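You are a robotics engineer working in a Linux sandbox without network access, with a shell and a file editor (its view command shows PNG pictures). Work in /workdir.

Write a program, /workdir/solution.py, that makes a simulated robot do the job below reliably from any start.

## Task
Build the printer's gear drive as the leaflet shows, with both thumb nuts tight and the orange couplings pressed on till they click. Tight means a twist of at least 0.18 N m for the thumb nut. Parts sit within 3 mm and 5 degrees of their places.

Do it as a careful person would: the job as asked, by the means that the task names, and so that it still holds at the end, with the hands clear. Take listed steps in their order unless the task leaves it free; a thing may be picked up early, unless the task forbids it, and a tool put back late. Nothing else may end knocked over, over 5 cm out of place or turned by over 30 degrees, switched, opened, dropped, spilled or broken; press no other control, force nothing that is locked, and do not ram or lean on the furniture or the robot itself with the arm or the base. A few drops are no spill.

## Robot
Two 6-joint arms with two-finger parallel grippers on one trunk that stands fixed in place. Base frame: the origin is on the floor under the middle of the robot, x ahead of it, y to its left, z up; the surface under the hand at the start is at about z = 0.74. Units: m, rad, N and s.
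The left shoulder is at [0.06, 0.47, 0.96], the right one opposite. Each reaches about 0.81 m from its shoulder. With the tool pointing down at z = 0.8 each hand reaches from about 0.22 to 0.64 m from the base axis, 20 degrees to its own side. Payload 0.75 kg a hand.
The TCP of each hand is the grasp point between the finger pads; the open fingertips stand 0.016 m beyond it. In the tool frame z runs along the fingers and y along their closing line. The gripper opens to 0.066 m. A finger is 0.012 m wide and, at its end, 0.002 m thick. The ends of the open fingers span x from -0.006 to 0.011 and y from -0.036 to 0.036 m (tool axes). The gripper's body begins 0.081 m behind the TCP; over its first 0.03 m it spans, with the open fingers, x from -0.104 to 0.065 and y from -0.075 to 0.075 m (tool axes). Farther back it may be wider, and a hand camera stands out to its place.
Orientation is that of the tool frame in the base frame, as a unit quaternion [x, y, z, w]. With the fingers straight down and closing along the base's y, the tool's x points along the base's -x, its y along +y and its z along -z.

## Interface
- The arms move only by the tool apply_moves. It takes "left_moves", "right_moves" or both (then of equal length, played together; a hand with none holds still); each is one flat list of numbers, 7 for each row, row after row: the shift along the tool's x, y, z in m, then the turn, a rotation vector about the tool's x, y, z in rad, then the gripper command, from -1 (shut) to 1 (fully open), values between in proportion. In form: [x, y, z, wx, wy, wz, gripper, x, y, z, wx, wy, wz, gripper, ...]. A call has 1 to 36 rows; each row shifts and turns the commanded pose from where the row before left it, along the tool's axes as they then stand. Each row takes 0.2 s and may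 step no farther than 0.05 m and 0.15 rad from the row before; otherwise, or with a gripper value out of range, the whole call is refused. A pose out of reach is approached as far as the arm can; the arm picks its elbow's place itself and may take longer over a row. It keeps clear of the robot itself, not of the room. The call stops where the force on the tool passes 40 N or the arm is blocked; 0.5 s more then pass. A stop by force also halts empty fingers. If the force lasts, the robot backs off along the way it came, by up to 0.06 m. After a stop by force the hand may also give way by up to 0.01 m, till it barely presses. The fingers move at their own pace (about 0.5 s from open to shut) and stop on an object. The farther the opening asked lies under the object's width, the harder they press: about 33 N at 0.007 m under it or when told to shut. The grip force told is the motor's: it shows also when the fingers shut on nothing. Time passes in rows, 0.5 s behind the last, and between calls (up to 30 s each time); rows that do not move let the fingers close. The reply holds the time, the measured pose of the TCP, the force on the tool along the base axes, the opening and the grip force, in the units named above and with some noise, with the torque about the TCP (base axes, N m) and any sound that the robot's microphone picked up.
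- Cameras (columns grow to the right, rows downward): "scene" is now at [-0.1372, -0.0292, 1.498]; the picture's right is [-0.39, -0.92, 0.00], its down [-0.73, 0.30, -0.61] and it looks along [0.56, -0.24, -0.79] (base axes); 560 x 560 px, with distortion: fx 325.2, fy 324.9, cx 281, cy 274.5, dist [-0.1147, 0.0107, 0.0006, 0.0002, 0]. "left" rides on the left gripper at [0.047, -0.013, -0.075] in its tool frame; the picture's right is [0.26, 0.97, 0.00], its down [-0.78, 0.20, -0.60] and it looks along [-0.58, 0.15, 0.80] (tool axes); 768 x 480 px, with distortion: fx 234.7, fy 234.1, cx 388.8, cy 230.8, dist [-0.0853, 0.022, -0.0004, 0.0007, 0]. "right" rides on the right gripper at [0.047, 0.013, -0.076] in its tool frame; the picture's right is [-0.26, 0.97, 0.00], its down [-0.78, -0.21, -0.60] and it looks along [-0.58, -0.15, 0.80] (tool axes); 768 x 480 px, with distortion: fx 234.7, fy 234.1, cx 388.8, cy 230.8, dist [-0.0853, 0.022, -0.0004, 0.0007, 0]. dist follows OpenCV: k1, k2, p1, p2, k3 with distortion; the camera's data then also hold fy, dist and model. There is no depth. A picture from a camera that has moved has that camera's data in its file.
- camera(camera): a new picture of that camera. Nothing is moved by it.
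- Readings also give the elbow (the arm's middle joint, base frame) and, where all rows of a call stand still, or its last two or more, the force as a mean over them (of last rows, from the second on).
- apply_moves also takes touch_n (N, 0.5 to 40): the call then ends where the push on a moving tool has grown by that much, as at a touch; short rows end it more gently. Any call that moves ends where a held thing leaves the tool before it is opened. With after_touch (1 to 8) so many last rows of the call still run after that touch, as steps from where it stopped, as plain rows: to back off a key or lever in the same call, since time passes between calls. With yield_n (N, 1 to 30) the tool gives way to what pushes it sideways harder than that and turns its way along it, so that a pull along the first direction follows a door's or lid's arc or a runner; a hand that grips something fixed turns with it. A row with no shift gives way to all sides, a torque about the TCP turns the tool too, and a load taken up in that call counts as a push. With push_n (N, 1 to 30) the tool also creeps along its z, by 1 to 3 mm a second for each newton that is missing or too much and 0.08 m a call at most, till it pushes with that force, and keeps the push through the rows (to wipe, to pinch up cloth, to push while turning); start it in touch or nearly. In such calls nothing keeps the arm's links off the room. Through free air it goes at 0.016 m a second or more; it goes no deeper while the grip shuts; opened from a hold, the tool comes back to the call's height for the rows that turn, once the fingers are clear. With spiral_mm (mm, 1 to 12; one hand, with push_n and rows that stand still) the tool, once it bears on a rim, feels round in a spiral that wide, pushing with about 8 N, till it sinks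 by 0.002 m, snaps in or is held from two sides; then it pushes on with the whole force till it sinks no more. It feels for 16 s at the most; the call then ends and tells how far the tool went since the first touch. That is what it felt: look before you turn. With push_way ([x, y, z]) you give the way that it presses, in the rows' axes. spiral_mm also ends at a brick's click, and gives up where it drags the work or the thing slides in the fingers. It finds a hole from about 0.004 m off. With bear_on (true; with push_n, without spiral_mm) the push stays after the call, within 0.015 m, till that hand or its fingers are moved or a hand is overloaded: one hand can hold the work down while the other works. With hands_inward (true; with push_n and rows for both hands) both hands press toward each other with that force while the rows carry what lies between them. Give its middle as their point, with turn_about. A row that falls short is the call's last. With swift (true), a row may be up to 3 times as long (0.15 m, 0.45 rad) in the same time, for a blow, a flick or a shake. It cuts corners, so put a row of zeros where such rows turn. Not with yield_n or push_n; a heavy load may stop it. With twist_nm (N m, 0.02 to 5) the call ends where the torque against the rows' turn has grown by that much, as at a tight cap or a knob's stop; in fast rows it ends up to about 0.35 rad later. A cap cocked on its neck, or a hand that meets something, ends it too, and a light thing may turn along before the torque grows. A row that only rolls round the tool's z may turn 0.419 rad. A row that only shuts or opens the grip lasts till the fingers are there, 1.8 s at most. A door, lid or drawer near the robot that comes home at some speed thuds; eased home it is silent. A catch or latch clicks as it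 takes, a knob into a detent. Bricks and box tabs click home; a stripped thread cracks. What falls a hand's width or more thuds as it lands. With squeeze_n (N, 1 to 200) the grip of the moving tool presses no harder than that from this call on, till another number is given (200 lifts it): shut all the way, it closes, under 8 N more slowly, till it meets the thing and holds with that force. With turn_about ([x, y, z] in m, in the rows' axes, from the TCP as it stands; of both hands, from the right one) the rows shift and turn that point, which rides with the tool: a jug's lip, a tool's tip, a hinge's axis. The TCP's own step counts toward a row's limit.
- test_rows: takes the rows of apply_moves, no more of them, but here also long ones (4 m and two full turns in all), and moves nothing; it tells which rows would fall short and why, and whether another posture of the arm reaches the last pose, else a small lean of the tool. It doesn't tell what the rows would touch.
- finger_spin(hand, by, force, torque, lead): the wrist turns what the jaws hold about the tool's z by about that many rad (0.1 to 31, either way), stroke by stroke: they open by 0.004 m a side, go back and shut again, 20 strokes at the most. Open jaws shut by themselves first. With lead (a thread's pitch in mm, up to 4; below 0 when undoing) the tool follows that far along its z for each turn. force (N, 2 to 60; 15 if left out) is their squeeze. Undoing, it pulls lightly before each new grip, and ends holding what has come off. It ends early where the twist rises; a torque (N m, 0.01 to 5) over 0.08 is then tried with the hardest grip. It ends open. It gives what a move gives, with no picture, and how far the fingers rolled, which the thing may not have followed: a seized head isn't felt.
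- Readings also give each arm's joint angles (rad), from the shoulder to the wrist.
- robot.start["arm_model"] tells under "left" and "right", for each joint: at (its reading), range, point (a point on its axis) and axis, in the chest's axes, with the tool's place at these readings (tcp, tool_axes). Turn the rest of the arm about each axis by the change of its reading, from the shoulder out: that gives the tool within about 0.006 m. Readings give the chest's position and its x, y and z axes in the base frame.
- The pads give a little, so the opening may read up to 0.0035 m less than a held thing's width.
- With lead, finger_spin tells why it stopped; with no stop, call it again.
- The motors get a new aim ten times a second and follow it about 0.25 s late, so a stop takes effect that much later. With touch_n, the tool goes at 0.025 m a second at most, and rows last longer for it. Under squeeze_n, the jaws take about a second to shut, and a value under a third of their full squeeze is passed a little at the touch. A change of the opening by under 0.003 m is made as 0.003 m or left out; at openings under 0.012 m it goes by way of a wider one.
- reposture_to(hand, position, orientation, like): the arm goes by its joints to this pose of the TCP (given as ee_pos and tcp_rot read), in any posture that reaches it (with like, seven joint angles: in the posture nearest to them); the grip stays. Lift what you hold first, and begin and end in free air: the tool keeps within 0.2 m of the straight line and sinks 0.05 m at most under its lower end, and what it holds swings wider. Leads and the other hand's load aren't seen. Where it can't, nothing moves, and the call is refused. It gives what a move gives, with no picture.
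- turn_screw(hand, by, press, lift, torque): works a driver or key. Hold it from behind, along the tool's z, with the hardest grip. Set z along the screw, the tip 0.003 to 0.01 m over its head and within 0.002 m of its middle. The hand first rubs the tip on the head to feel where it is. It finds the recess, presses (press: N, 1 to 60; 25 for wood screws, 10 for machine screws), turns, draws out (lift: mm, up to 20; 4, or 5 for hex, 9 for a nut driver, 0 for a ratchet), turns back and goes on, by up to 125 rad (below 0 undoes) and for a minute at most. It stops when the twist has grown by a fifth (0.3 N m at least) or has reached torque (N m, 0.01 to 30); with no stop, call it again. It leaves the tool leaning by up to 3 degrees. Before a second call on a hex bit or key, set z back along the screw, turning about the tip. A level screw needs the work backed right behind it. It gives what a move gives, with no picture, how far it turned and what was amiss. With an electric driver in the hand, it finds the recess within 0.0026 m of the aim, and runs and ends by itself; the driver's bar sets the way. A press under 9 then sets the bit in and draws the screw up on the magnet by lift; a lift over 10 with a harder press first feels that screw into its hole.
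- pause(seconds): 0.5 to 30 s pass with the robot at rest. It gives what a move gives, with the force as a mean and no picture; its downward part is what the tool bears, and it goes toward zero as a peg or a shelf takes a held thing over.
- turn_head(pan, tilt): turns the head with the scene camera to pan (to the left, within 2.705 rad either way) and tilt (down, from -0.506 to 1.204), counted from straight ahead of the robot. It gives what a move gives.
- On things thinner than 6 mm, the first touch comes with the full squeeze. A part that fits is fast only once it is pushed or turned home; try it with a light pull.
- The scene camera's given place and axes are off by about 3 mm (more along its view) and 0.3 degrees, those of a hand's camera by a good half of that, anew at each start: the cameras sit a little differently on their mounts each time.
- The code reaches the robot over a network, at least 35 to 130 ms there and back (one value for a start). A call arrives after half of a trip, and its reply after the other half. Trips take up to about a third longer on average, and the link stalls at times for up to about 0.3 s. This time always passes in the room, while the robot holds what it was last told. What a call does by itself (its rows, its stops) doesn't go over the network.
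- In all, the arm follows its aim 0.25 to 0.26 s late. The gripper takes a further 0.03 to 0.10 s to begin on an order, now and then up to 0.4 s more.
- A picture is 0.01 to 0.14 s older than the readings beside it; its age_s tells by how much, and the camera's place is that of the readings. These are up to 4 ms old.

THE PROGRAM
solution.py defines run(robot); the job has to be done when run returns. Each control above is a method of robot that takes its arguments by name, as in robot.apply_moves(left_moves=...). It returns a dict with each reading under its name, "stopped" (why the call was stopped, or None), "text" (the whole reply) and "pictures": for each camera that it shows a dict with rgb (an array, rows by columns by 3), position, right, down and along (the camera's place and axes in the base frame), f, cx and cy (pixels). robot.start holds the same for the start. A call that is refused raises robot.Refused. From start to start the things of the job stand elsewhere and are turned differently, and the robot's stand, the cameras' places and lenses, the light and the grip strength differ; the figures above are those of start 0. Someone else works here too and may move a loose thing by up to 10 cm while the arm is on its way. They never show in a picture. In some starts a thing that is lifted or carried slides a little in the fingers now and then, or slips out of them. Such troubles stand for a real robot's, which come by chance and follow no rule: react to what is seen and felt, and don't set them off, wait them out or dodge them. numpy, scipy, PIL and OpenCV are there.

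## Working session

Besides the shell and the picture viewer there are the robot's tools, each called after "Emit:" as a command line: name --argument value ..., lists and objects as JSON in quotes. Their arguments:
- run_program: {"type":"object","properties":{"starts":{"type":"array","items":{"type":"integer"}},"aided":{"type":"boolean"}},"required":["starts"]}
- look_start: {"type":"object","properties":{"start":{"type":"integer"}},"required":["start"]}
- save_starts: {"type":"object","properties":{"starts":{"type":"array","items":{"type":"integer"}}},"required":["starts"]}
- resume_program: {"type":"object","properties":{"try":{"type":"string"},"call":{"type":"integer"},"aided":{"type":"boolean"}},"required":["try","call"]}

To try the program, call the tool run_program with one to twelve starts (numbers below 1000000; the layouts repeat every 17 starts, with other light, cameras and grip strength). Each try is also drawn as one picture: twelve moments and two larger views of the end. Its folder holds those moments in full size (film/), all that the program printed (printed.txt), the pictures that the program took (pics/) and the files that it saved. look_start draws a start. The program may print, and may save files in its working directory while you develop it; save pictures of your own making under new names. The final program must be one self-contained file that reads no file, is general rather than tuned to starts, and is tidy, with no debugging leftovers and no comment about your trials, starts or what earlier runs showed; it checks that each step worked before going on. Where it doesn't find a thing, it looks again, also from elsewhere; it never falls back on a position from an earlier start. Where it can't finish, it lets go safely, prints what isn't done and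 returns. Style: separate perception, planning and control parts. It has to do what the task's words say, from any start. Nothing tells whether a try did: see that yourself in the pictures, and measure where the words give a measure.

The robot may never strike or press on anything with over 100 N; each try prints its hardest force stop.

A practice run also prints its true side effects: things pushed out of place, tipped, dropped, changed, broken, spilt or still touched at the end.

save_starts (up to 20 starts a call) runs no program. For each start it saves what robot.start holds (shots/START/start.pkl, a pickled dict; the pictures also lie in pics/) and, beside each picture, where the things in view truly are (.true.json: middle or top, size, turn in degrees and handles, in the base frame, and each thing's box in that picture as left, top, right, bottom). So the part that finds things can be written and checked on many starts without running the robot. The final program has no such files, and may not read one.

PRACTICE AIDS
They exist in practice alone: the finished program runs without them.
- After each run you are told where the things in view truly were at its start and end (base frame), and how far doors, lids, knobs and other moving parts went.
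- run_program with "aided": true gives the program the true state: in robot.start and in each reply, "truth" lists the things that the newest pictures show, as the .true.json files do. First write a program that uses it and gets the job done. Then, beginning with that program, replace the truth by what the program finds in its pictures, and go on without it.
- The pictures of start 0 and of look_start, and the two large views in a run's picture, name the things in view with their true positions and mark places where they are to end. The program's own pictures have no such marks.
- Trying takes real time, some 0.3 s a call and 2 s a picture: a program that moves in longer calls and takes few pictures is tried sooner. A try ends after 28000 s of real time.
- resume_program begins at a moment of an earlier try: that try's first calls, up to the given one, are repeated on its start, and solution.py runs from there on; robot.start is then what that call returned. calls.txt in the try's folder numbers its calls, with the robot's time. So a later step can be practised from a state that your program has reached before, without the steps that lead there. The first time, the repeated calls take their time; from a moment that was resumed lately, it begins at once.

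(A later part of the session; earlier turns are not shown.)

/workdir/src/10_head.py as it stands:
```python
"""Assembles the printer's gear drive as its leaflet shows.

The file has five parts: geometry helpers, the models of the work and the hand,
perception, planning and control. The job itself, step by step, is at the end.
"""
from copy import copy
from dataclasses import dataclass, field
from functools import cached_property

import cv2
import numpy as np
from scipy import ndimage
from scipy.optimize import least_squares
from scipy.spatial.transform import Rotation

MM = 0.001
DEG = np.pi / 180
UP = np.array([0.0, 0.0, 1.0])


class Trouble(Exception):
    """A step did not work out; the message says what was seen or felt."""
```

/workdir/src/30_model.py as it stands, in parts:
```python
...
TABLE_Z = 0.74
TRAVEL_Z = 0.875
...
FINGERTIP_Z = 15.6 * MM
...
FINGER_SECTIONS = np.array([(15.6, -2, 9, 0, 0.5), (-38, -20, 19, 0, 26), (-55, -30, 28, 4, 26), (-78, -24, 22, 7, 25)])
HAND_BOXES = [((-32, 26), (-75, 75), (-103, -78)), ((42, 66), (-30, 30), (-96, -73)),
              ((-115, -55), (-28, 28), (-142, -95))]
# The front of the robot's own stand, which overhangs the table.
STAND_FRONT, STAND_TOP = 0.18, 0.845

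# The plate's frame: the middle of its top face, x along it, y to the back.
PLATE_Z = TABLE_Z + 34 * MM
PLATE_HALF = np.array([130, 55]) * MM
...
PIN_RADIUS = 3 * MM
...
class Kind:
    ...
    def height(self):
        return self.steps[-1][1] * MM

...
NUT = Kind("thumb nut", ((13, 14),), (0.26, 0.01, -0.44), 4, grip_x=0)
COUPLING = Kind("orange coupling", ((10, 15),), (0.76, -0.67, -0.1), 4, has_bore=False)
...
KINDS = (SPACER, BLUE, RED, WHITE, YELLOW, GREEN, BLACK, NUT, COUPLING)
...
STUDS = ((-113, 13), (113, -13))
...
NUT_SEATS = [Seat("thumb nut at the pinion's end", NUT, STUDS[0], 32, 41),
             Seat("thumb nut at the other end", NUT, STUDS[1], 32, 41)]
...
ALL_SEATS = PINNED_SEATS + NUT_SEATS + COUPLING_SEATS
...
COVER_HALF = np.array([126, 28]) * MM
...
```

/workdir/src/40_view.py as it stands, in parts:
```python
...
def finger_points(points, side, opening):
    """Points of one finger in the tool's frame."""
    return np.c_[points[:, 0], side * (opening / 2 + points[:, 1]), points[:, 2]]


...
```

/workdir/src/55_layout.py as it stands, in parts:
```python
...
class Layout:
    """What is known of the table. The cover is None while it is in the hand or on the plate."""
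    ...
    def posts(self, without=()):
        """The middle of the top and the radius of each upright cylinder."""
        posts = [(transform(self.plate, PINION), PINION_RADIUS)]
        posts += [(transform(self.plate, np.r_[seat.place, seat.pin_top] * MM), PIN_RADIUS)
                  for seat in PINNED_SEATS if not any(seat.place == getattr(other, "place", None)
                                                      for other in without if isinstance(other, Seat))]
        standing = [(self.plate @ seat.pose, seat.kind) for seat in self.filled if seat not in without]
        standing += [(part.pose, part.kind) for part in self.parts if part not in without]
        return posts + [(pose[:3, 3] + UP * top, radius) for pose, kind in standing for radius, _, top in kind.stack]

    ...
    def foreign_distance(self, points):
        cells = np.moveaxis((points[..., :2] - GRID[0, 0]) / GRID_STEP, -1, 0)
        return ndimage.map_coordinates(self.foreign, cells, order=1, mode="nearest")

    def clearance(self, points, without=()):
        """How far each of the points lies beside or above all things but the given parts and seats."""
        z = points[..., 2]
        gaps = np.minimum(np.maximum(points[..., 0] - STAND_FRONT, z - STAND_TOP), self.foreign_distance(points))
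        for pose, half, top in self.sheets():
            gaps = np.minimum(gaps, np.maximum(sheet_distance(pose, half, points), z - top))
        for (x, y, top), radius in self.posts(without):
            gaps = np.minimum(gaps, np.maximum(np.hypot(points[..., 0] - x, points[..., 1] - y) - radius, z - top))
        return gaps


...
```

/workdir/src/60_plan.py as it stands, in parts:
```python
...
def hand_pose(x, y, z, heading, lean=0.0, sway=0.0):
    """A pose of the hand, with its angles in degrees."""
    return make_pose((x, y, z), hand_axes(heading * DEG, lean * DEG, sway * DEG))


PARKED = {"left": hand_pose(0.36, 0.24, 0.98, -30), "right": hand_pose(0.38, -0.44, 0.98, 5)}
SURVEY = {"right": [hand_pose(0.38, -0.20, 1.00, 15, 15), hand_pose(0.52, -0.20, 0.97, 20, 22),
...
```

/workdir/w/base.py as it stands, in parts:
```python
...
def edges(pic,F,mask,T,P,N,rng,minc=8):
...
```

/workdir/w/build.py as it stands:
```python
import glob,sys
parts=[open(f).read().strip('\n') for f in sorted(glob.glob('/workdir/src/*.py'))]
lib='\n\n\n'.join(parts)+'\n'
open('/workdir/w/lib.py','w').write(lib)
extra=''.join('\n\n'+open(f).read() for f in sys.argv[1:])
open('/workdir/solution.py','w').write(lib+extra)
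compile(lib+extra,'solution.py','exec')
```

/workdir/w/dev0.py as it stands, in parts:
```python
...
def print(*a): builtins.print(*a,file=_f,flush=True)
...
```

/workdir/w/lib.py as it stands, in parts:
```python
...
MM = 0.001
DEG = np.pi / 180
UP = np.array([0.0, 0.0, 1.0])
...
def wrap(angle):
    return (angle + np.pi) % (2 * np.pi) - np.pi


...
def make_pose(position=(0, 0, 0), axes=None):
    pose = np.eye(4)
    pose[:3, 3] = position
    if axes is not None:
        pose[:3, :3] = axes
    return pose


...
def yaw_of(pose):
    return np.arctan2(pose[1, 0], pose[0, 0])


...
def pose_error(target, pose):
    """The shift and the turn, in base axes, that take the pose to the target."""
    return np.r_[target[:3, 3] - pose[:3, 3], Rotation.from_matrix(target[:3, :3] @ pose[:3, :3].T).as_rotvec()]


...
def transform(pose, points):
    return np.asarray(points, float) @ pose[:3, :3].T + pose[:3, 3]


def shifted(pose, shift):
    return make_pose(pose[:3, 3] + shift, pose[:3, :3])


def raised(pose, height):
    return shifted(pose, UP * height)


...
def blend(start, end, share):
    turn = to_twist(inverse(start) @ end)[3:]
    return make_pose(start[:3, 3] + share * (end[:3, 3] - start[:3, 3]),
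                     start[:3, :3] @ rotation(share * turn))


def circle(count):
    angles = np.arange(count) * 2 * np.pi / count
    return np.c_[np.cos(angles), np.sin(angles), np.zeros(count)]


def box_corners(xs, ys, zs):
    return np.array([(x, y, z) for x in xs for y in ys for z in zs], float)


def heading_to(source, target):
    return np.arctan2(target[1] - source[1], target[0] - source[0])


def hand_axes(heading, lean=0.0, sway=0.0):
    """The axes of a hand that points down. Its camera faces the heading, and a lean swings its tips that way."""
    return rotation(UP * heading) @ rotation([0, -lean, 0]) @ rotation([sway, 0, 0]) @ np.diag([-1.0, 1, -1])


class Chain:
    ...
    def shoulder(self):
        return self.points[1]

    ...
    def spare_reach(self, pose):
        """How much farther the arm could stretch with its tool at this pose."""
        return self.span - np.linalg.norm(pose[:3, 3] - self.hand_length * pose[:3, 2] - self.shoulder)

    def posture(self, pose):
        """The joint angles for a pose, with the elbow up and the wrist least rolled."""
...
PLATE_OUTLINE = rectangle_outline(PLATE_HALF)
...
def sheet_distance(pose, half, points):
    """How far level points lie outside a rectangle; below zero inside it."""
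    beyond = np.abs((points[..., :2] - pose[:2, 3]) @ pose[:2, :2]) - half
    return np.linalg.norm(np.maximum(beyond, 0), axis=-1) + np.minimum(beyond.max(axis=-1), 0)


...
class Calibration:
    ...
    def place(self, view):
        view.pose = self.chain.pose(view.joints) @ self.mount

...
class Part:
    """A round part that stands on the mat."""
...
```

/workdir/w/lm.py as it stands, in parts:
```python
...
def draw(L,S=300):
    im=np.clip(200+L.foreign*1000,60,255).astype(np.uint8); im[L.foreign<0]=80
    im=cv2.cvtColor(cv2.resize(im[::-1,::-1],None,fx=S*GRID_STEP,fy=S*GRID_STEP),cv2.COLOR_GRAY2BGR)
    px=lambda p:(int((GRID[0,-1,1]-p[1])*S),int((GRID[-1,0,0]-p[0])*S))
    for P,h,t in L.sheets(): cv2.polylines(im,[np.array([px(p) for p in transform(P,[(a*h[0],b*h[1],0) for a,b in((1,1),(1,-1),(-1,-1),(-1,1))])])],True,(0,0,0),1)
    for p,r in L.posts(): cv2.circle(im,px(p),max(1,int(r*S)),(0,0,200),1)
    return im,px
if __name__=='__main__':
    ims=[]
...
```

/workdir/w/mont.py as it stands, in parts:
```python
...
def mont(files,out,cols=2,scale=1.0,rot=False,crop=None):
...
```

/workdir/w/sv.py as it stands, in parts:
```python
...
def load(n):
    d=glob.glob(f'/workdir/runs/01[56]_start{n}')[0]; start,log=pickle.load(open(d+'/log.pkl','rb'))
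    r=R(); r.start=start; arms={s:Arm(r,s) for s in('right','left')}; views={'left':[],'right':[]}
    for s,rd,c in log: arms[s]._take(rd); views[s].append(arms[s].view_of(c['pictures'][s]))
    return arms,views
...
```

View /workdir/w/a.png

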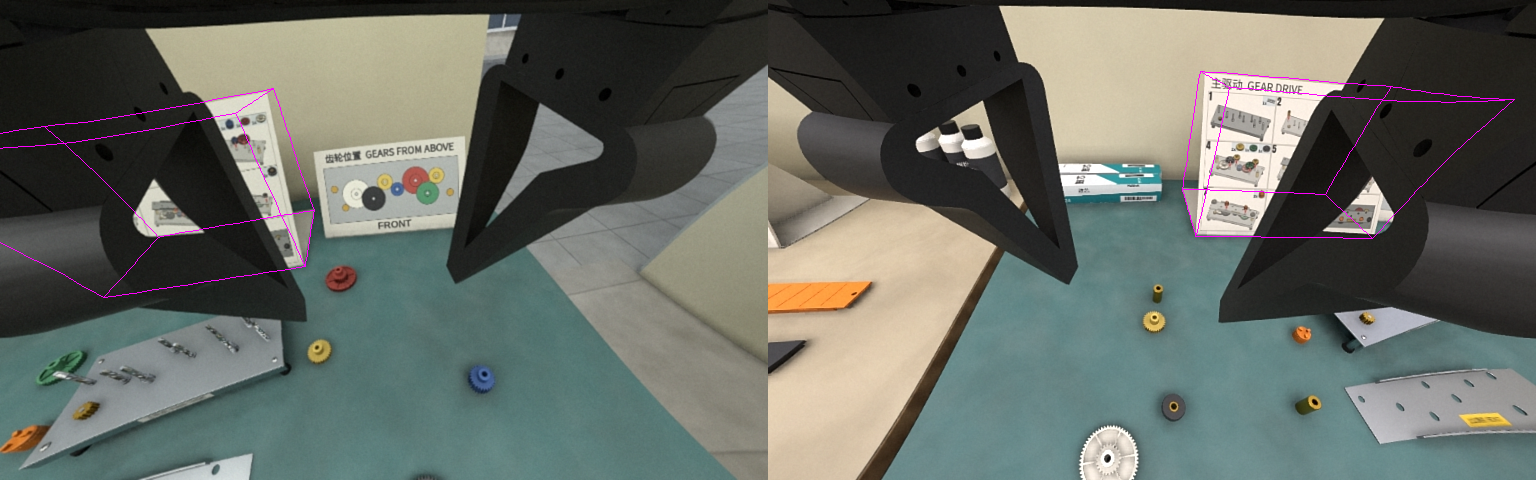

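```bash
cd /workdir; python3 - <<'E'
s=open('src/55_layout.py').read()
s=s.replace('''        gaps = np.minimum(np.maximum(points[..., 0] - STAND_FRONT, z - STAND_TOP), self.foreign_distance(points))
''','''        gaps = np.minimum(np.maximum(points[..., 0] - STAND_FRONT, z - STAND_TOP),
                          self.foreign_distance(points) + CARD_SLOPE * (z - TABLE_Z))
''')
s=s.replace('''        posts += [(transform(self.plate, np.r_[seat.place, seat.pin_top] * MM), PIN_RADIUS)
                  for seat in PINNED_SEATS if not any(seat.place == getattr(other, "place", None)
                                                      for other in without if isinstance(other, Seat))]
        standing = [(self.plate @ seat.pose, seat.kind) for seat in self.filled if seat not in without]
''','''        posts += [(transform(self.plate, np.r_[seat.place, seat.pin_top] * MM), PIN_RADIUS)
                  for seat in PINNED_SEATS if seat not in without]
        standing = [(self.plate @ seat.pose, seat.kind) for seat in self.filled]
''')
s=s.replace("but the given parts and seats","but the given parts and seats' pins")
open('src/55_layout.py','w').write(s)
s=open('src/30_model.py').read()
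s=s.replace('''STAND_FRONT, STAND_TOP = 0.18, 0.845
''','''STAND_FRONT, STAND_TOP = 0.18, 0.845
# The leaflet and the chart lean back by at least this much for their height.
CARD_SLOPE = 0.3
''')
open('src/30_model.py','w').write(s)
s=open('src/60_plan.py').read()
s=s.replace('hand_pose(0.36, 0.24, 0.98, -30)','hand_pose(0.35, 0.28, 0.98, -25)')
open('src/60_plan.py','w').write(s)
E
cat > src/62_grasps.py <<'E'
# ---- how to hold the hand

APPROACH_PLAY = 18 * MM
RELEASE_PLAY = 10 * MM
LEAST_CLEARANCE = 3 * MM
AMPLE_CLEARANCE = 14 * MM
LEANS = np.array([0, 8, 15, 22, 28, 33, 38, 42, -10, -20, -30]) * DEG
ROLL_LIMIT = 2.9


def hand_points(opening):
    """Points on the outside of the hand, in the tool's frame."""
    finger = []
    for z in np.arange(FINGER_SECTIONS[0, 0], FINGER_SECTIONS[-1, 0], -4):
        back, front, inner, outer = (np.interp(-z, -FINGER_SECTIONS[:, 0], column) for column in FINGER_SECTIONS.T[1:])
        finger.append(box_corners(np.linspace(back, front, 5), (inner, outer), (z,)) * MM)
    body = [box_corners(np.linspace(*xs, 4), np.linspace(*ys, (ys[1] - ys[0]) // 14), zs) * MM
            for xs, ys, zs in HAND_BOXES]
    return np.vstack([finger_points(np.vstack(finger), side, opening) for side in (-1, 1)] + body)


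@dataclass
class Stance:
    """How the hand stands to a part: the way its camera faces, its lean, and the room it then has."""
    heading: float
    lean: float
    clearance: float = 0.0

    def on(self, kind, foot):
        """The tool's pose with the fingertips on a part that stands upright with its foot there."""
        axes = hand_axes(self.heading, self.lean)
        tips = np.array([kind.grip_x * MM + 8 * MM * np.sin(self.lean), 0, FINGERTIP_Z])
        return make_pose(foot + UP * kind.tip_height * MM - axes @ tips, axes)


def reaches(chain, pose, spare=3 * MM):
    if chain.spare_reach(pose) < spare:
        return False
    joints = chain.posture(pose)
    return (np.abs(pose_error(pose, chain.pose(joints))).max() < 1e-3
            and np.all((joints > chain.limits[:, 0] + 0.1) & (joints < chain.limits[:, 1] - 0.1)))


def best_stance(chain, layout, kind, foot, leans, without=(), headings=None, play=APPROACH_PLAY):
    """The most natural stance that reaches a part and leaves the hand room. None if none reaches it."""
    outward = heading_to(chain.shoulder, foot)
    headings = outward + np.arange(-150, 151, 10) * DEG if headings is None else headings
    points = hand_points(kind.grip_width + play)
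    options = []
    for stance in (Stance(heading, lean) for lean in leans for heading in headings):
        pose = stance.on(kind, foot)
        if chain.spare_reach(raised(pose, 30 * MM)) > 0:
            stance.clearance = layout.clearance(transform(pose, points), without).min()
            cost = (max(AMPLE_CLEARANCE - stance.clearance, 0) / MM + 50 * (stance.clearance < LEAST_CLEARANCE)
                    + 0.25 * abs(stance.lean) / DEG + 0.03 * abs(wrap(stance.heading - outward)) / DEG
                    + 0.1 * max(0.025 - chain.spare_reach(pose), 0) / MM)
            options.append((cost, stance, pose))
    options.sort(key=lambda option: option[0])
    return next((stance for _, stance, pose in options if reaches(chain, pose)), None)


def has_room(stance):
    return stance is not None and stance.clearance >= LEAST_CLEARANCE


def seat_stance(chain, layout, seat):
    """The upright stance for a seat, facing across the plate so that the camera sees its edges."""
    foot = (layout.plate @ seat.pose)[:3, 3]
    across = layout.plate[:3, 1] * np.sign(layout.plate[:3, 1] @ (foot - chain.shoulder))
    spread = np.arange(-60, 61, 10) if seat.kind not in (NUT, COUPLING) else np.zeros(1)
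    own_pins = [other for other in PINNED_SEATS if other.place == seat.place]
    return best_stance(chain, layout, seat.kind, foot, [0], own_pins,
                       heading_to((0, 0), across) + spread * DEG, RELEASE_PLAY)


# ---- where to put things

SPOTS = box_corners(np.arange(0.26, 0.60, 0.01), np.arange(-0.70, 0.14, 0.01), (TABLE_Z,))


def choose_spot(chains, side, layout, part, lean, lane=()):
    """Where that arm can stand the part, with that lean, for the right hand to take it upright.

    The lane holds poses of the plate that have to stay clear. Gives the spot and the stance, or None."""
    room = layout.clearance(SPOTS, [part])
    for pose in lane:
        room = np.minimum(room, sheet_distance(pose, PLATE_HALF, SPOTS))
    room = np.minimum(room, sheet_distance(layout.plate, PLATE_HALF, SPOTS) - 20 * MM) - part.kind.radius
    distances = {name: np.linalg.norm((SPOTS - chain.shoulder)[:, :2], axis=1) for name, chain in chains.items()}
    stretch = distances[side] - chains[side].hand_length * np.sin(lean)
    usable = (room > 18 * MM) & (distances["right"] > 0.3) & (distances["right"] < 0.565) & (stretch < 0.575)
    cost = np.linalg.norm(SPOTS[:, :2] - part.place, axis=1) + 8 * np.maximum(40 * MM - room, 0)
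    for spot in SPOTS[usable][np.argsort(cost[usable])][:120:3]:
        stance = best_stance(chains[side], layout, part.kind, spot, [lean], [part])
        if has_room(stance) and has_room(best_stance(chains["right"], layout, part.kind, spot, [0], [part])):
            return spot, stance
    return None


@dataclass
class Transfer:
    """One arm takes a part where it stands, and stands it on a better spot."""
    side: str
    take: Stance
    spot: np.ndarray
    put: Stance


def plan_transfer(chains, layout, part, lane=(), without=()):
    """The least leaning transfer that brings a part to where the right hand can take it upright, or None."""
    options = []
    for side, chain in chains.items():
        leans = list(LEANS)
        while leans:
            take = best_stance(chain, layout, part.kind, part.pose[:3, 3], leans, [part, *without])
            if not has_room(take):
                break
            goal = choose_spot(chains, side, layout, part, take.lean, lane)
            if goal:
                options.append(Transfer(side, take, *goal))
                break
            leans.remove(take.lean)
    return min(options, default=None, key=lambda option: abs(option.take.lean) / DEG + 12 * (option.side == "left")
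               + 2 * max(AMPLE_CLEARANCE - option.take.clearance, 0) / MM)


def plate_in_reach(chain, plate, spare):
    """Whether the upright hand gets over both studs."""
    hands = [make_pose(np.r_[stud[:2], TRAVEL_Z], hand_axes(0)) for stud in transform(plate, np.c_[STUDS, (0, 0)] * MM)]
    return all(chain.spare_reach(hand) > spare and np.linalg.norm((hand[:3, 3] - chain.shoulder)[:2]) > 0.3
               for hand in hands)


def plan_slide(chain, layout):
    """The lane along which the plate is slid into the arm's reach, and the parts in its way. None if there is none."""
    options = []
    for shift in box_corners(np.arange(-0.16, 0.05, 0.01), np.arange(-0.26, 0.10, 0.01), (0,)):
        goal = shifted(layout.plate, shift)
        if not plate_in_reach(chain, goal, 22 * MM):
            continue
        lane = [blend(layout.plate, goal, share) for share in np.linspace(0.2, 1, 5)]
        rim = np.vstack([transform(pose, PLATE_OUTLINE[0][::3]) for pose in lane])
        gap = min(layout.foreign_distance(rim).min(), rim[:, 0].min() - STAND_FRONT - 0.08)
        if layout.cover is not None:
            gap = min(gap, sheet_distance(layout.cover, COVER_HALF, rim).min())
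        in_way = [part for part in layout.parts if part.kind.radius + 20 * MM >
                  min(sheet_distance(pose, PLATE_HALF, part.place) for pose in lane[1:])]
        if gap > 12 * MM:
            options.append((np.linalg.norm(shift) + 0.015 * len(in_way) + 3 * max(35 * MM - gap, 0), lane, in_way))
    return min(options, key=lambda option: option[0])[1:] if options else None
E
python3 w/build.py
cat > w/pl.py <<'E'
import sys; sys.path.insert(0,'/workdir/w')
from lm import *
KN={k.name:k for k in KINDS}
def getlay(k):
    ch,plate,cover,parts,foreign=pickle.load(open(f'/workdir/w/lay{k}.pkl','rb'))
    return ch,Layout(plate,cover,[Part(KN[n],p) for n,p in parts],[],False,foreign)
def sim(k):
    t0=time.time(); ch,L=getlay(k); out=[]; im,px=draw(L)
    def transfer(p,lane=()):
        T=plan_transfer(ch,L,p,lane)
        if T is None: out.append(f'!!{p.kind.name[:5]}{p.place}'); cv2.circle(im,px(p.place),12,(255,0,255),2); return
        out.append(f'{p.kind.name[:5]}:{T.side[0]}{T.take.lean/DEG:.0f}/{T.take.clearance/MM:.0f}'); cv2.arrowedLine(im,px(p.place),px(T.spot),(255,0,0) if T.side=='left' else (0,160,0),1); p.place=T.spot[:2]
    if not plate_in_reach(ch['right'],L.plate,8*MM):
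        r=plan_slide(ch['right'],L)
        if r is None: out.append('!!noslide')
        else:
            lane,way=r
            for p in way: transfer(p,lane)
            out.append(f'SLIDE{(lane[-1]-L.plate)[:2,3]*100}'); L.plate=lane[-1]
            cv2.polylines(im,[np.array([px(p) for p in transform(L.plate,[(a*.13,b*.055,0) for a,b in((1,1),(1,-1),(-1,-1),(-1,1))])])],True,(0,140,255),1)
    st=[]
    for seat in ALL_SEATS:
        if seat is NUT_SEATS[0]: L.cover=None; L.covered=True
        c=[(p,best_stance(ch['right'],L,p.kind,p.pose[:3,3],[0],[p])) for p in L.parts if p.kind is seat.kind]
        p,s=max(c,key=lambda o:o[1].clearance if o[1] else -1)
        if not has_room(s): transfer(p)
        elif s.clearance<.008: out.append(f'({p.kind.name[:5]} {s.clearance/MM:.0f})')
        s=seat_stance(ch['right'],L,seat); st.append(f'{wrap(s.heading-yaw_of(L.plate)-np.pi/2)/DEG:.0f}/{s.clearance/MM:.0f}' if s else '!!')
        L.parts.remove(p); L.filled.append(seat)
    print(k,' '.join(out),'\n    ',' '.join(st) if k<3 or '!!' in st else '',round(time.time()-t0,1)); cv2.putText(im,str(k),(3,14),0,.5,(0,200,0),2); return im
if __name__=='__main__': mont([sim(k) for k in (map(int,sys.argv[1:]) if sys.argv[1:] else range(17))],'/workdir/w/a.png',cols=4)
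E
time python3 w/pl.py
```

```text
0 brass:l0/15 white:l0/43 yello:l0/55 green:r8/37 thumb:l0/84 
     30/6 0/6 60/13 10/9 40/14 50/9 0/10 0/8 50/9 0/4 0/4 0/5 0/5 2.1
1 yello:r0/16 SLIDE[-1. -9.] brass:r8/30 white:l0/94 yello:r28/22 green:l0/49 orang:r22/41 
     40/6 10/6 60/13 20/10 40/14 50/9 10/10 10/8 50/9 0/4 0/4 0/5 0/5 2.5
2 brass:r0/34 black:r0/37 SLIDE[ -2. -11.] brass:l0/22 white:l15/43 yello:l0/88 !!thumb[0.67 0.09] orang:r8/80 
     -150/6 -130/6 -150/12 -140/9 -120/14 -130/9 -180/10 -170/9 -130/9 -180/4 -180/4 -180/5 -180/5 2.7
3 SLIDE[-8. -3.] brass:r15/37 brass:l0/14 white:r22/44 yello:r8/40 yello:r28/19 !!green[0.41 0.28] thumb:l0/93 orang:l0/37 
      6.6
4 red g:r0/24 SLIDE[-1. -4.] brass:r22/14 brass:l0/65 white:l28/35 yello:l0/50 green:l15/87 black:r15/15 !!thumb[ 0.63 -0.07] orang:l0/158 
      2.8
5 SLIDE[ -2. -16.] brass:l0/44 white:l28/49 yello:l0/23 thumb:l0/30 orang:l8/132 
      2.1
6 brass:l15/14 blue :r15/35 white:l22/43 yello:l0/98 green:r8/42 thumb:r-10/12 orang:l0/59 
      3.2
7 SLIDE[-5. -6.] brass:l0/27 white:l8/46 yello:l0/50 green:r33/20 thumb:r22/15 thumb:l0/99 orang:l0/79 
      3.0
8 SLIDE[-1. -2.] brass:r8/25 white:l8/37 yello:l0/88 green:r8/33 thumb:r8/43 orang:l0/106 
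      2.8
9 SLIDE[-4. -3.] white:l0/49 yello:l15/29 green:l0/49 !!thumb[0.18 0.06] orang:l0/81 
      2.5
10 black:r0/49 SLIDE[-4. -9.] brass:r15/19 white:r22/31 yello:l0/55 thumb:l0/100 orang:r28/72 
      2.4
11 blue :r0/40 yello:r0/17 SLIDE[-3. -6.] brass:l0/15 white:r15/50 yello:r15/31 green:r8/18 thumb:l8/76 !!orang[ 0.63 -0.07] 
      3.0
12 brass:r0/17 red g:r0/19 black:r0/37 SLIDE[ -1. -13.] brass:l8/48 white:l15/67 yello:l0/46 green:l0/28 thumb:l38/51 orang:l0/130 
      3.1
13 brass:l0/24 white:l0/44 yello:l0/88 
      1.5
14 red g:r0/21 SLIDE[-2. -5.] brass:r22/20 brass:r22/42 white:l0/62 yello:l28/62 green:l0/35 thumb:l0/71 
      2.6
15 yello:r0/15 orang:r0/14 SLIDE[-2. -9.] brass:l0/76 white:l0/43 yello:l0/43 green:r28/15 thumb:l15/76 orang:l0/156 
      3.0
16 brass:l22/15 white:l0/57 yello:r15/27 green:r28/18 thumb:r8/72 orang:l0/41 
      2.1
real	0m48.673s
user	0m48.768s
sys	0m0.070s
```

View /workdir/w/a.png

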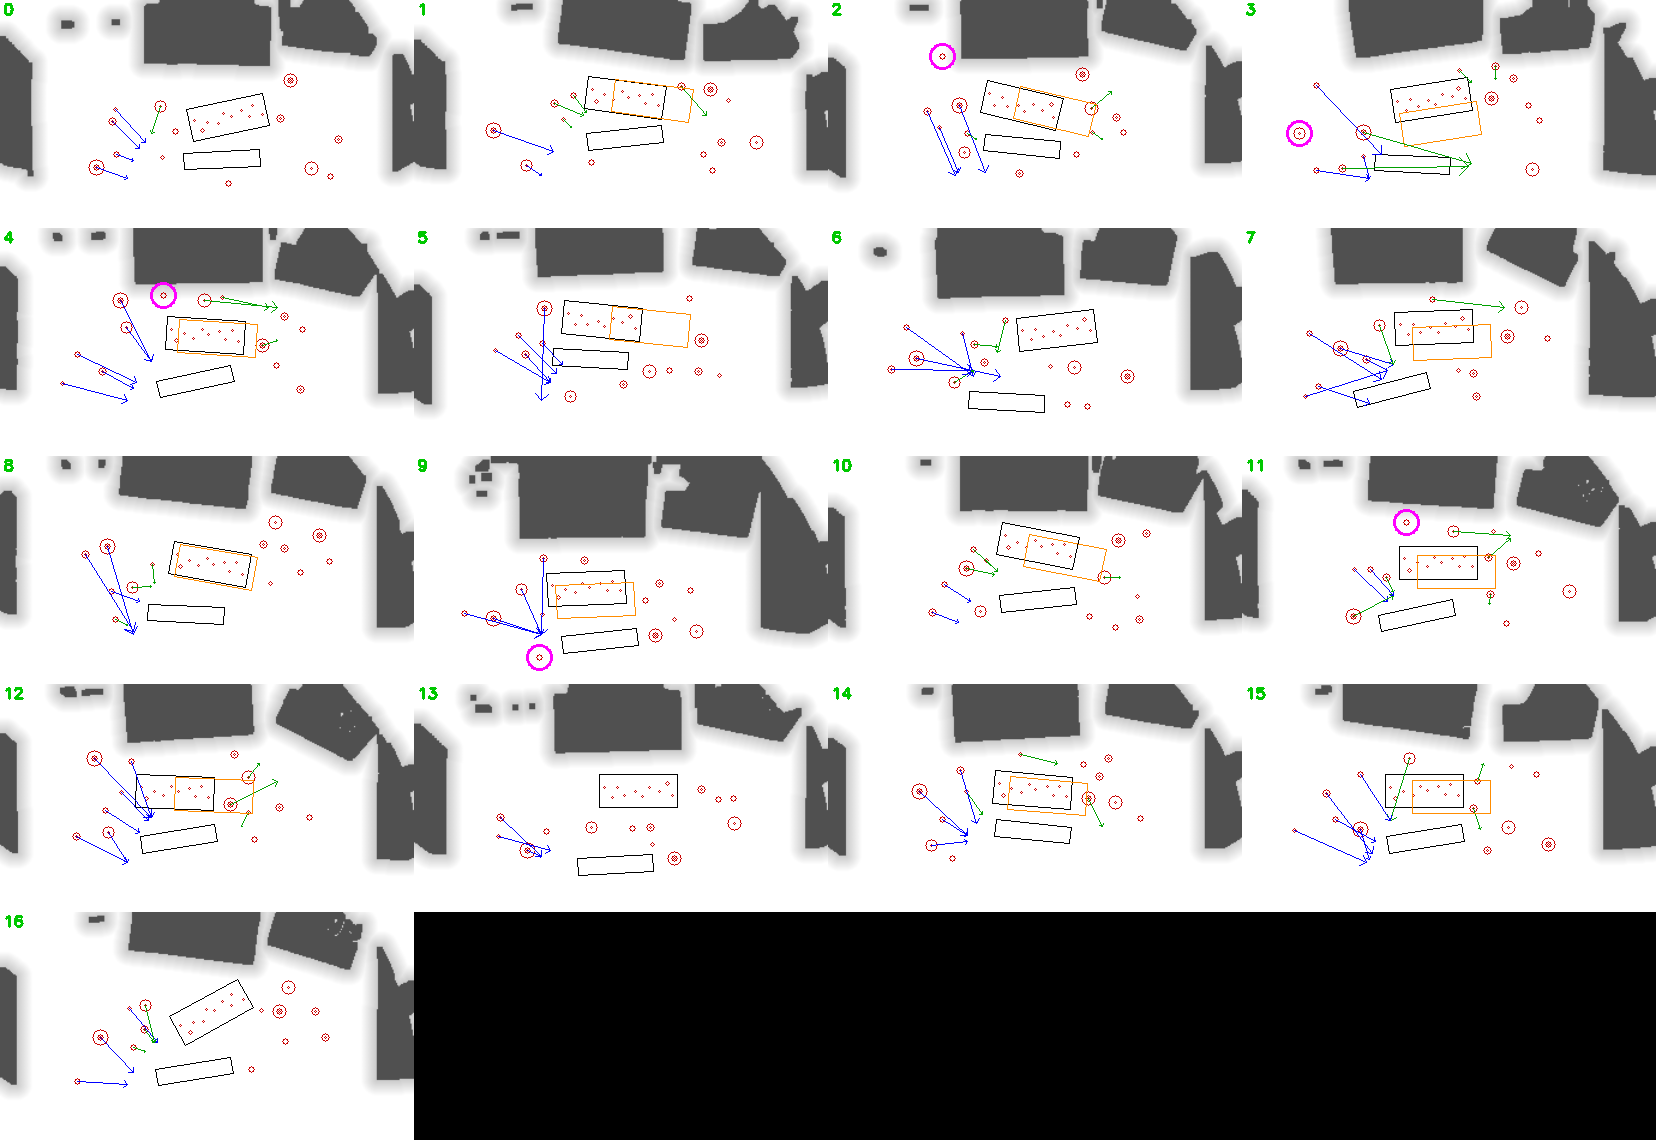

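```bash
cd /workdir; cat > w/t1.py <<'E'
import sys; sys.path.insert(0,'/workdir/w')
from pl import *
for k,xy in((2,(.67,.09)),(3,(.41,.28)),(4,(.63,-.07)),(11,(.63,-.07)),(9,(.18,.06))):
    ch,L=getlay(k); p=min(L.parts,key=lambda p:np.linalg.norm(p.place-xy)); L.parts=[p]; print(k,p.kind.name,p.place*1e3,[t['centre'] for t in TR[k] if np.linalg.norm(np.array(t['centre'][:2])-xy)<.02])
    for s,c in ch.items():
        print('  ',s,np.linalg.norm(p.place-c.shoulder[:2]).round(3),c.shoulder*1e3,[(round(l/DEG),(lambda st:st and (round(st.heading/DEG),round(st.clearance/MM)))(best_stance(c,L,p.kind,p.pose[:3,3],[l],[p]))) for l in LEANS])
E
python3 w/t1.py
```

```text
2 thumb nut [667.28  94.3 ] [[0.665, 0.093, 0.747]]
   right 0.833 [  53.92 -469.9   960.  ] [(0, None), (8, None), (15, None), (22, None), (28, None), (33, None), (38, None), (42, None), (-10, None), (-20, None), (-30, None)]
   left 0.713 [ 61.64 470.1  960.  ] [(0, None), (8, None), (15, None), (22, None), (28, None), (33, None), (38, None), (42, None), (-10, None), (-20, None), (-30, None)]
3 green gear [410.38 283.83] [[0.41, 0.284, 0.749]]
   right 0.836 [  47.86 -470.    960.  ] [(0, None), (8, None), (15, None), (22, None), (28, None), (33, None), (38, None), (42, None), (-10, None), (-20, None), (-30, None)]
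   left 0.405 [ 50.98 470.   960.  ] [(0, (-27, 161)), (8, (-27, 149)), (15, (-27, 139)), (22, (-27, 130)), (28, (-27, 124)), (33, (-27, 119)), (38, (-27, 115)), (42, (-27, 113)), (-10, (-27, 174)), (-20, (-27, 180)), (-30, (-27, 165))]
4 thumb nut [632.45 -70.47] [[0.63, -0.07, 0.747]]
   right 0.696 [  62.76 -470.    960.  ] [(0, None), (8, None), (15, None), (22, None), (28, None), (33, None), (38, (35, 2)), (42, (35, -5)), (-10, None), (-20, None), (-30, None)]
   left 0.783 [ 66.04 470.   960.  ] [(0, None), (8, None), (15, None), (22, None), (28, None), (33, None), (38, None), (42, None), (-10, None), (-20, None), (-30, None)]
11 orange coupling [632.68 -72.89] [[0.632, -0.075, 0.749]]
   right 0.707 [  47.31 -469.98  960.1 ] [(0, None), (8, None), (15, None), (22, None), (28, None), (33, None), (38, None), (42, None), (-10, None), (-20, None), (-30, None)]
   left 0.79 [ 59.11 470.02 960.1 ] [(0, None), (8, None), (15, None), (22, None), (28, None), (33, None), (38, None), (42, None), (-10, None), (-20, None), (-30, None)]
9 thumb nut [183.27  58.11] [[0.186, 0.052, 0.747]]
   right 0.542 [  63.16 -470.1   960.1 ] [(0, (-3, -27)), (8, (177, -19)), (15, (177, -11)), (22, (177, -3)), (28, (177, -3)), (33, (177, -3)), (38, (167, -7)), (42, (167, -7)), (-10, (-3, -15)), (-20, (-3, -9)), (-30, (-3, -9))]
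   left 0.43 [ 59.58 469.9  960.1 ] [(0, (-3, -27)), (8, (-183, -20)), (15, (-183, -11)), (22, (-183, -3)), (28, (-183, -3)), (33, (-183, -3)), (38, (-183, -3)), (42, (-183, -3)), (-10, (-3, -16)), (-20, (-3, -9)), (-30, (-3, -9))]
```

```bash
cd /workdir; python3 - <<'E'
s=open('src/30_model.py').read()
s=s.replace("STAND_FRONT, STAND_TOP = 0.18, 0.845","STAND_FRONT, STAND_LOW, STAND_TOP = 0.18, 0.775, 0.845")
open('src/30_model.py','w').write(s)
s=open('src/55_layout.py').read()
s=s.replace('''        gaps = np.minimum(np.maximum(points[..., 0] - STAND_FRONT, z - STAND_TOP),
                          self.foreign_distance(points) + CARD_SLOPE * (z - TABLE_Z))
''','''        gaps = np.minimum(np.maximum.reduce([points[..., 0] - STAND_FRONT, z - STAND_TOP, STAND_LOW - z]),
                          self.foreign_distance(points) + CARD_SLOPE * (z - TABLE_Z))
''')
open('src/55_layout.py','w').write(s)
s=open('src/10_head.py').read()
s=s.replace("import dataclass, field","import dataclass, field, replace")
open('src/10_head.py','w').write(s)
s=open('src/62_grasps.py').read()
s=s.replace("ROLL_LIMIT = 2.9\n","")
s=s.replace("(joints > chain.limits[:, 0] + 0.1) & (joints < chain.limits[:, 1] - 0.1)","(joints > chain.limits[:, 0] + 0.04) & (joints < chain.limits[:, 1] - 0.04)")
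s=s.replace("[0, 8, 15, 22, 28, 33, 38, 42, -10, -20, -30]","[0, 8, 15, 22, 28, 32, 36, 39, 42, 45, -15, -30]")
s=s.replace("(room > 18 * MM)","(room > 12 * MM)")
i=s.index("def plan_slide")
s=s[:i]+'''def upright_stance(chain, layout, part):
    """The stance in which the arm takes a part upright, or None if it can't."""
    stance = best_stance(chain, layout, part.kind, part.pose[:3, 3], [0], [part])
    return stance if has_room(stance) else None


def slide_lanes(chain, layout):
    """The lanes along which the plate can be slid to within the arm's reach, the easiest first.

    Each comes with the parts that stand in its way. The empty lane leaves the plate where it is."""
    options = [(0, [], [])] if plate_in_reach(chain, layout.plate, 8 * MM) else []
    for shift in box_corners(np.arange(-0.16, 0.05, 0.01), np.arange(-0.26, 0.10, 0.01), (0,)):
        goal = shifted(layout.plate, shift)
        if not plate_in_reach(chain, goal, 22 * MM):
            continue
        lane = [blend(layout.plate, goal, share) for share in np.linspace(0.2, 1, 5)]
        rim = np.vstack([transform(pose, PLATE_OUTLINE[0][::3]) for pose in lane])
        gap = min(layout.foreign_distance(rim).min(), rim[:, 0].min() - STAND_FRONT - 0.08,
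                  sheet_distance(layout.cover, COVER_HALF, rim).min())
        in_way = [part for part in layout.parts if part.kind.radius + 20 * MM >
                  min(sheet_distance(pose, PLATE_HALF, part.place) for pose in lane[1:])]
        if gap > 12 * MM:
            options.append((np.linalg.norm(shift) + 0.015 * len(in_way) + 3 * max(35 * MM - gap, 0), lane, in_way))
    return [option[1:] for option in sorted(options, key=lambda option: option[0])]


def plan_slide(chains, layout):
    """The easiest lane that also leaves room to fetch every part, with the parts in its way. None if there is none."""
    lanes = slide_lanes(chains["right"], layout)
    far_first = sorted(layout.parts, key=lambda part: -part.place[0])
    for lane, in_way in lanes[:60]:
        later = replace(layout, plate=lane[-1] if lane else layout.plate, parts=[], filled=ALL_SEATS, covered=True)
        for part in (part for part in far_first if part not in in_way):
            if upright_stance(chains["right"], later, part) is None:
                transfer = plan_transfer(chains, later, part)
                if transfer is None or transfer.take.clearance < 9 * MM:
                    break
        else:
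            return lane, in_way
    return lanes[0] if lanes else None
'''
open('src/62_grasps.py','w').write(s)
s=open('w/pl.py').read()
s=s.replace("    if not plate_in_reach(ch['right'],L.plate,8*MM):\n        r=plan_slide(ch['right'],L)\n        if r is None: out.append('!!noslide')\n        else:","    if 1:\n        r=plan_slide(ch,L)\n        if r is None: out.append('!!noslide')\n        elif r[0]:")
s=s.replace("if k<3 or","if").replace("'\\n    ',","")
open('w/pl.py','w').write(s)
E
python3 w/build.py; time python3 w/pl.py
```

```text
0 brass:l0/15 white:l0/43 yello:l0/55 green:r8/37 thumb:l0/84  5.7
1 yello:r0/16 SLIDE[-1. -9.] brass:r8/30 white:l0/94 yello:r28/22 green:l0/49 orang:r15/48  5.0
2 brass:r0/34 black:r0/37 SLIDE[ -2. -11.] brass:l0/22 white:l15/43 yello:l0/88 thumb:l42/43 orang:r8/80  5.0
3 red g:r0/29 SLIDE[-6. -5.] brass:r15/37 brass:l0/14 white:r22/47 yello:r8/40 yello:l0/42 green:l8/73 thumb:l0/93 orang:l0/37  16.3
4 red g:r0/24 SLIDE[-1. -4.] brass:r22/14 brass:l0/65 white:l32/34 yello:l0/50 green:l15/87 black:r15/15 thumb:r32/11 orang:l0/158  6.1
5 SLIDE[ -2. -16.] brass:l0/44 white:l32/47 yello:l0/23 thumb:l0/30 orang:l0/122  4.5
6 brass:l15/14 blue :r15/35 white:l0/51 yello:l0/98 green:r8/42 thumb:r8/9 orang:l0/59  6.7
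7 SLIDE[-5. -6.] brass:l0/27 white:l8/46 yello:l0/50 green:r32/20 thumb:r22/15 thumb:l0/99 orang:l0/79  6.4
8 SLIDE[-1. -2.] brass:r8/25 white:l8/37 yello:l0/88 green:r8/33 thumb:r8/43 orang:l0/106  5.9
9 SLIDE[-4. -3.] white:l0/49 yello:l15/29 green:l0/49 thumb:r32/3 orang:l0/81  187.2
10 black:r0/49 SLIDE[-4. -9.] brass:r15/19 white:r22/31 yello:l0/55 thumb:l0/100 orang:r28/72  5.0
11 blue :r0/40 yello:r0/17 SLIDE[-3. -6.] brass:l0/15 white:l0/51 yello:r15/31 green:r8/18 thumb:l8/76 orang:r39/15  5.7
12 brass:r0/17 red g:r0/19 black:r0/37 SLIDE[ -1. -13.] brass:l8/48 white:l15/67 yello:l0/46 green:l0/28 thumb:l36/51 orang:l0/130  5.9
13 brass:l0/24 white:l0/44 yello:l0/88  4.4
14 red g:r0/21 SLIDE[-2. -5.] brass:r22/20 brass:r22/42 white:l0/62 yello:l28/62 green:l0/35 thumb:l0/71  5.5
15 yello:r0/15 orang:r0/14 SLIDE[-2. -9.] brass:l0/76 white:l0/43 yello:l0/43 green:r28/15 thumb:l15/76 orang:l0/156  5.9
16 brass:l22/15 white:l0/57 yello:r15/27 green:r28/18 thumb:r8/72 orang:l0/41  5.9
real	4m47.811s
user	4m46.580s
sys	0m0.085s
```

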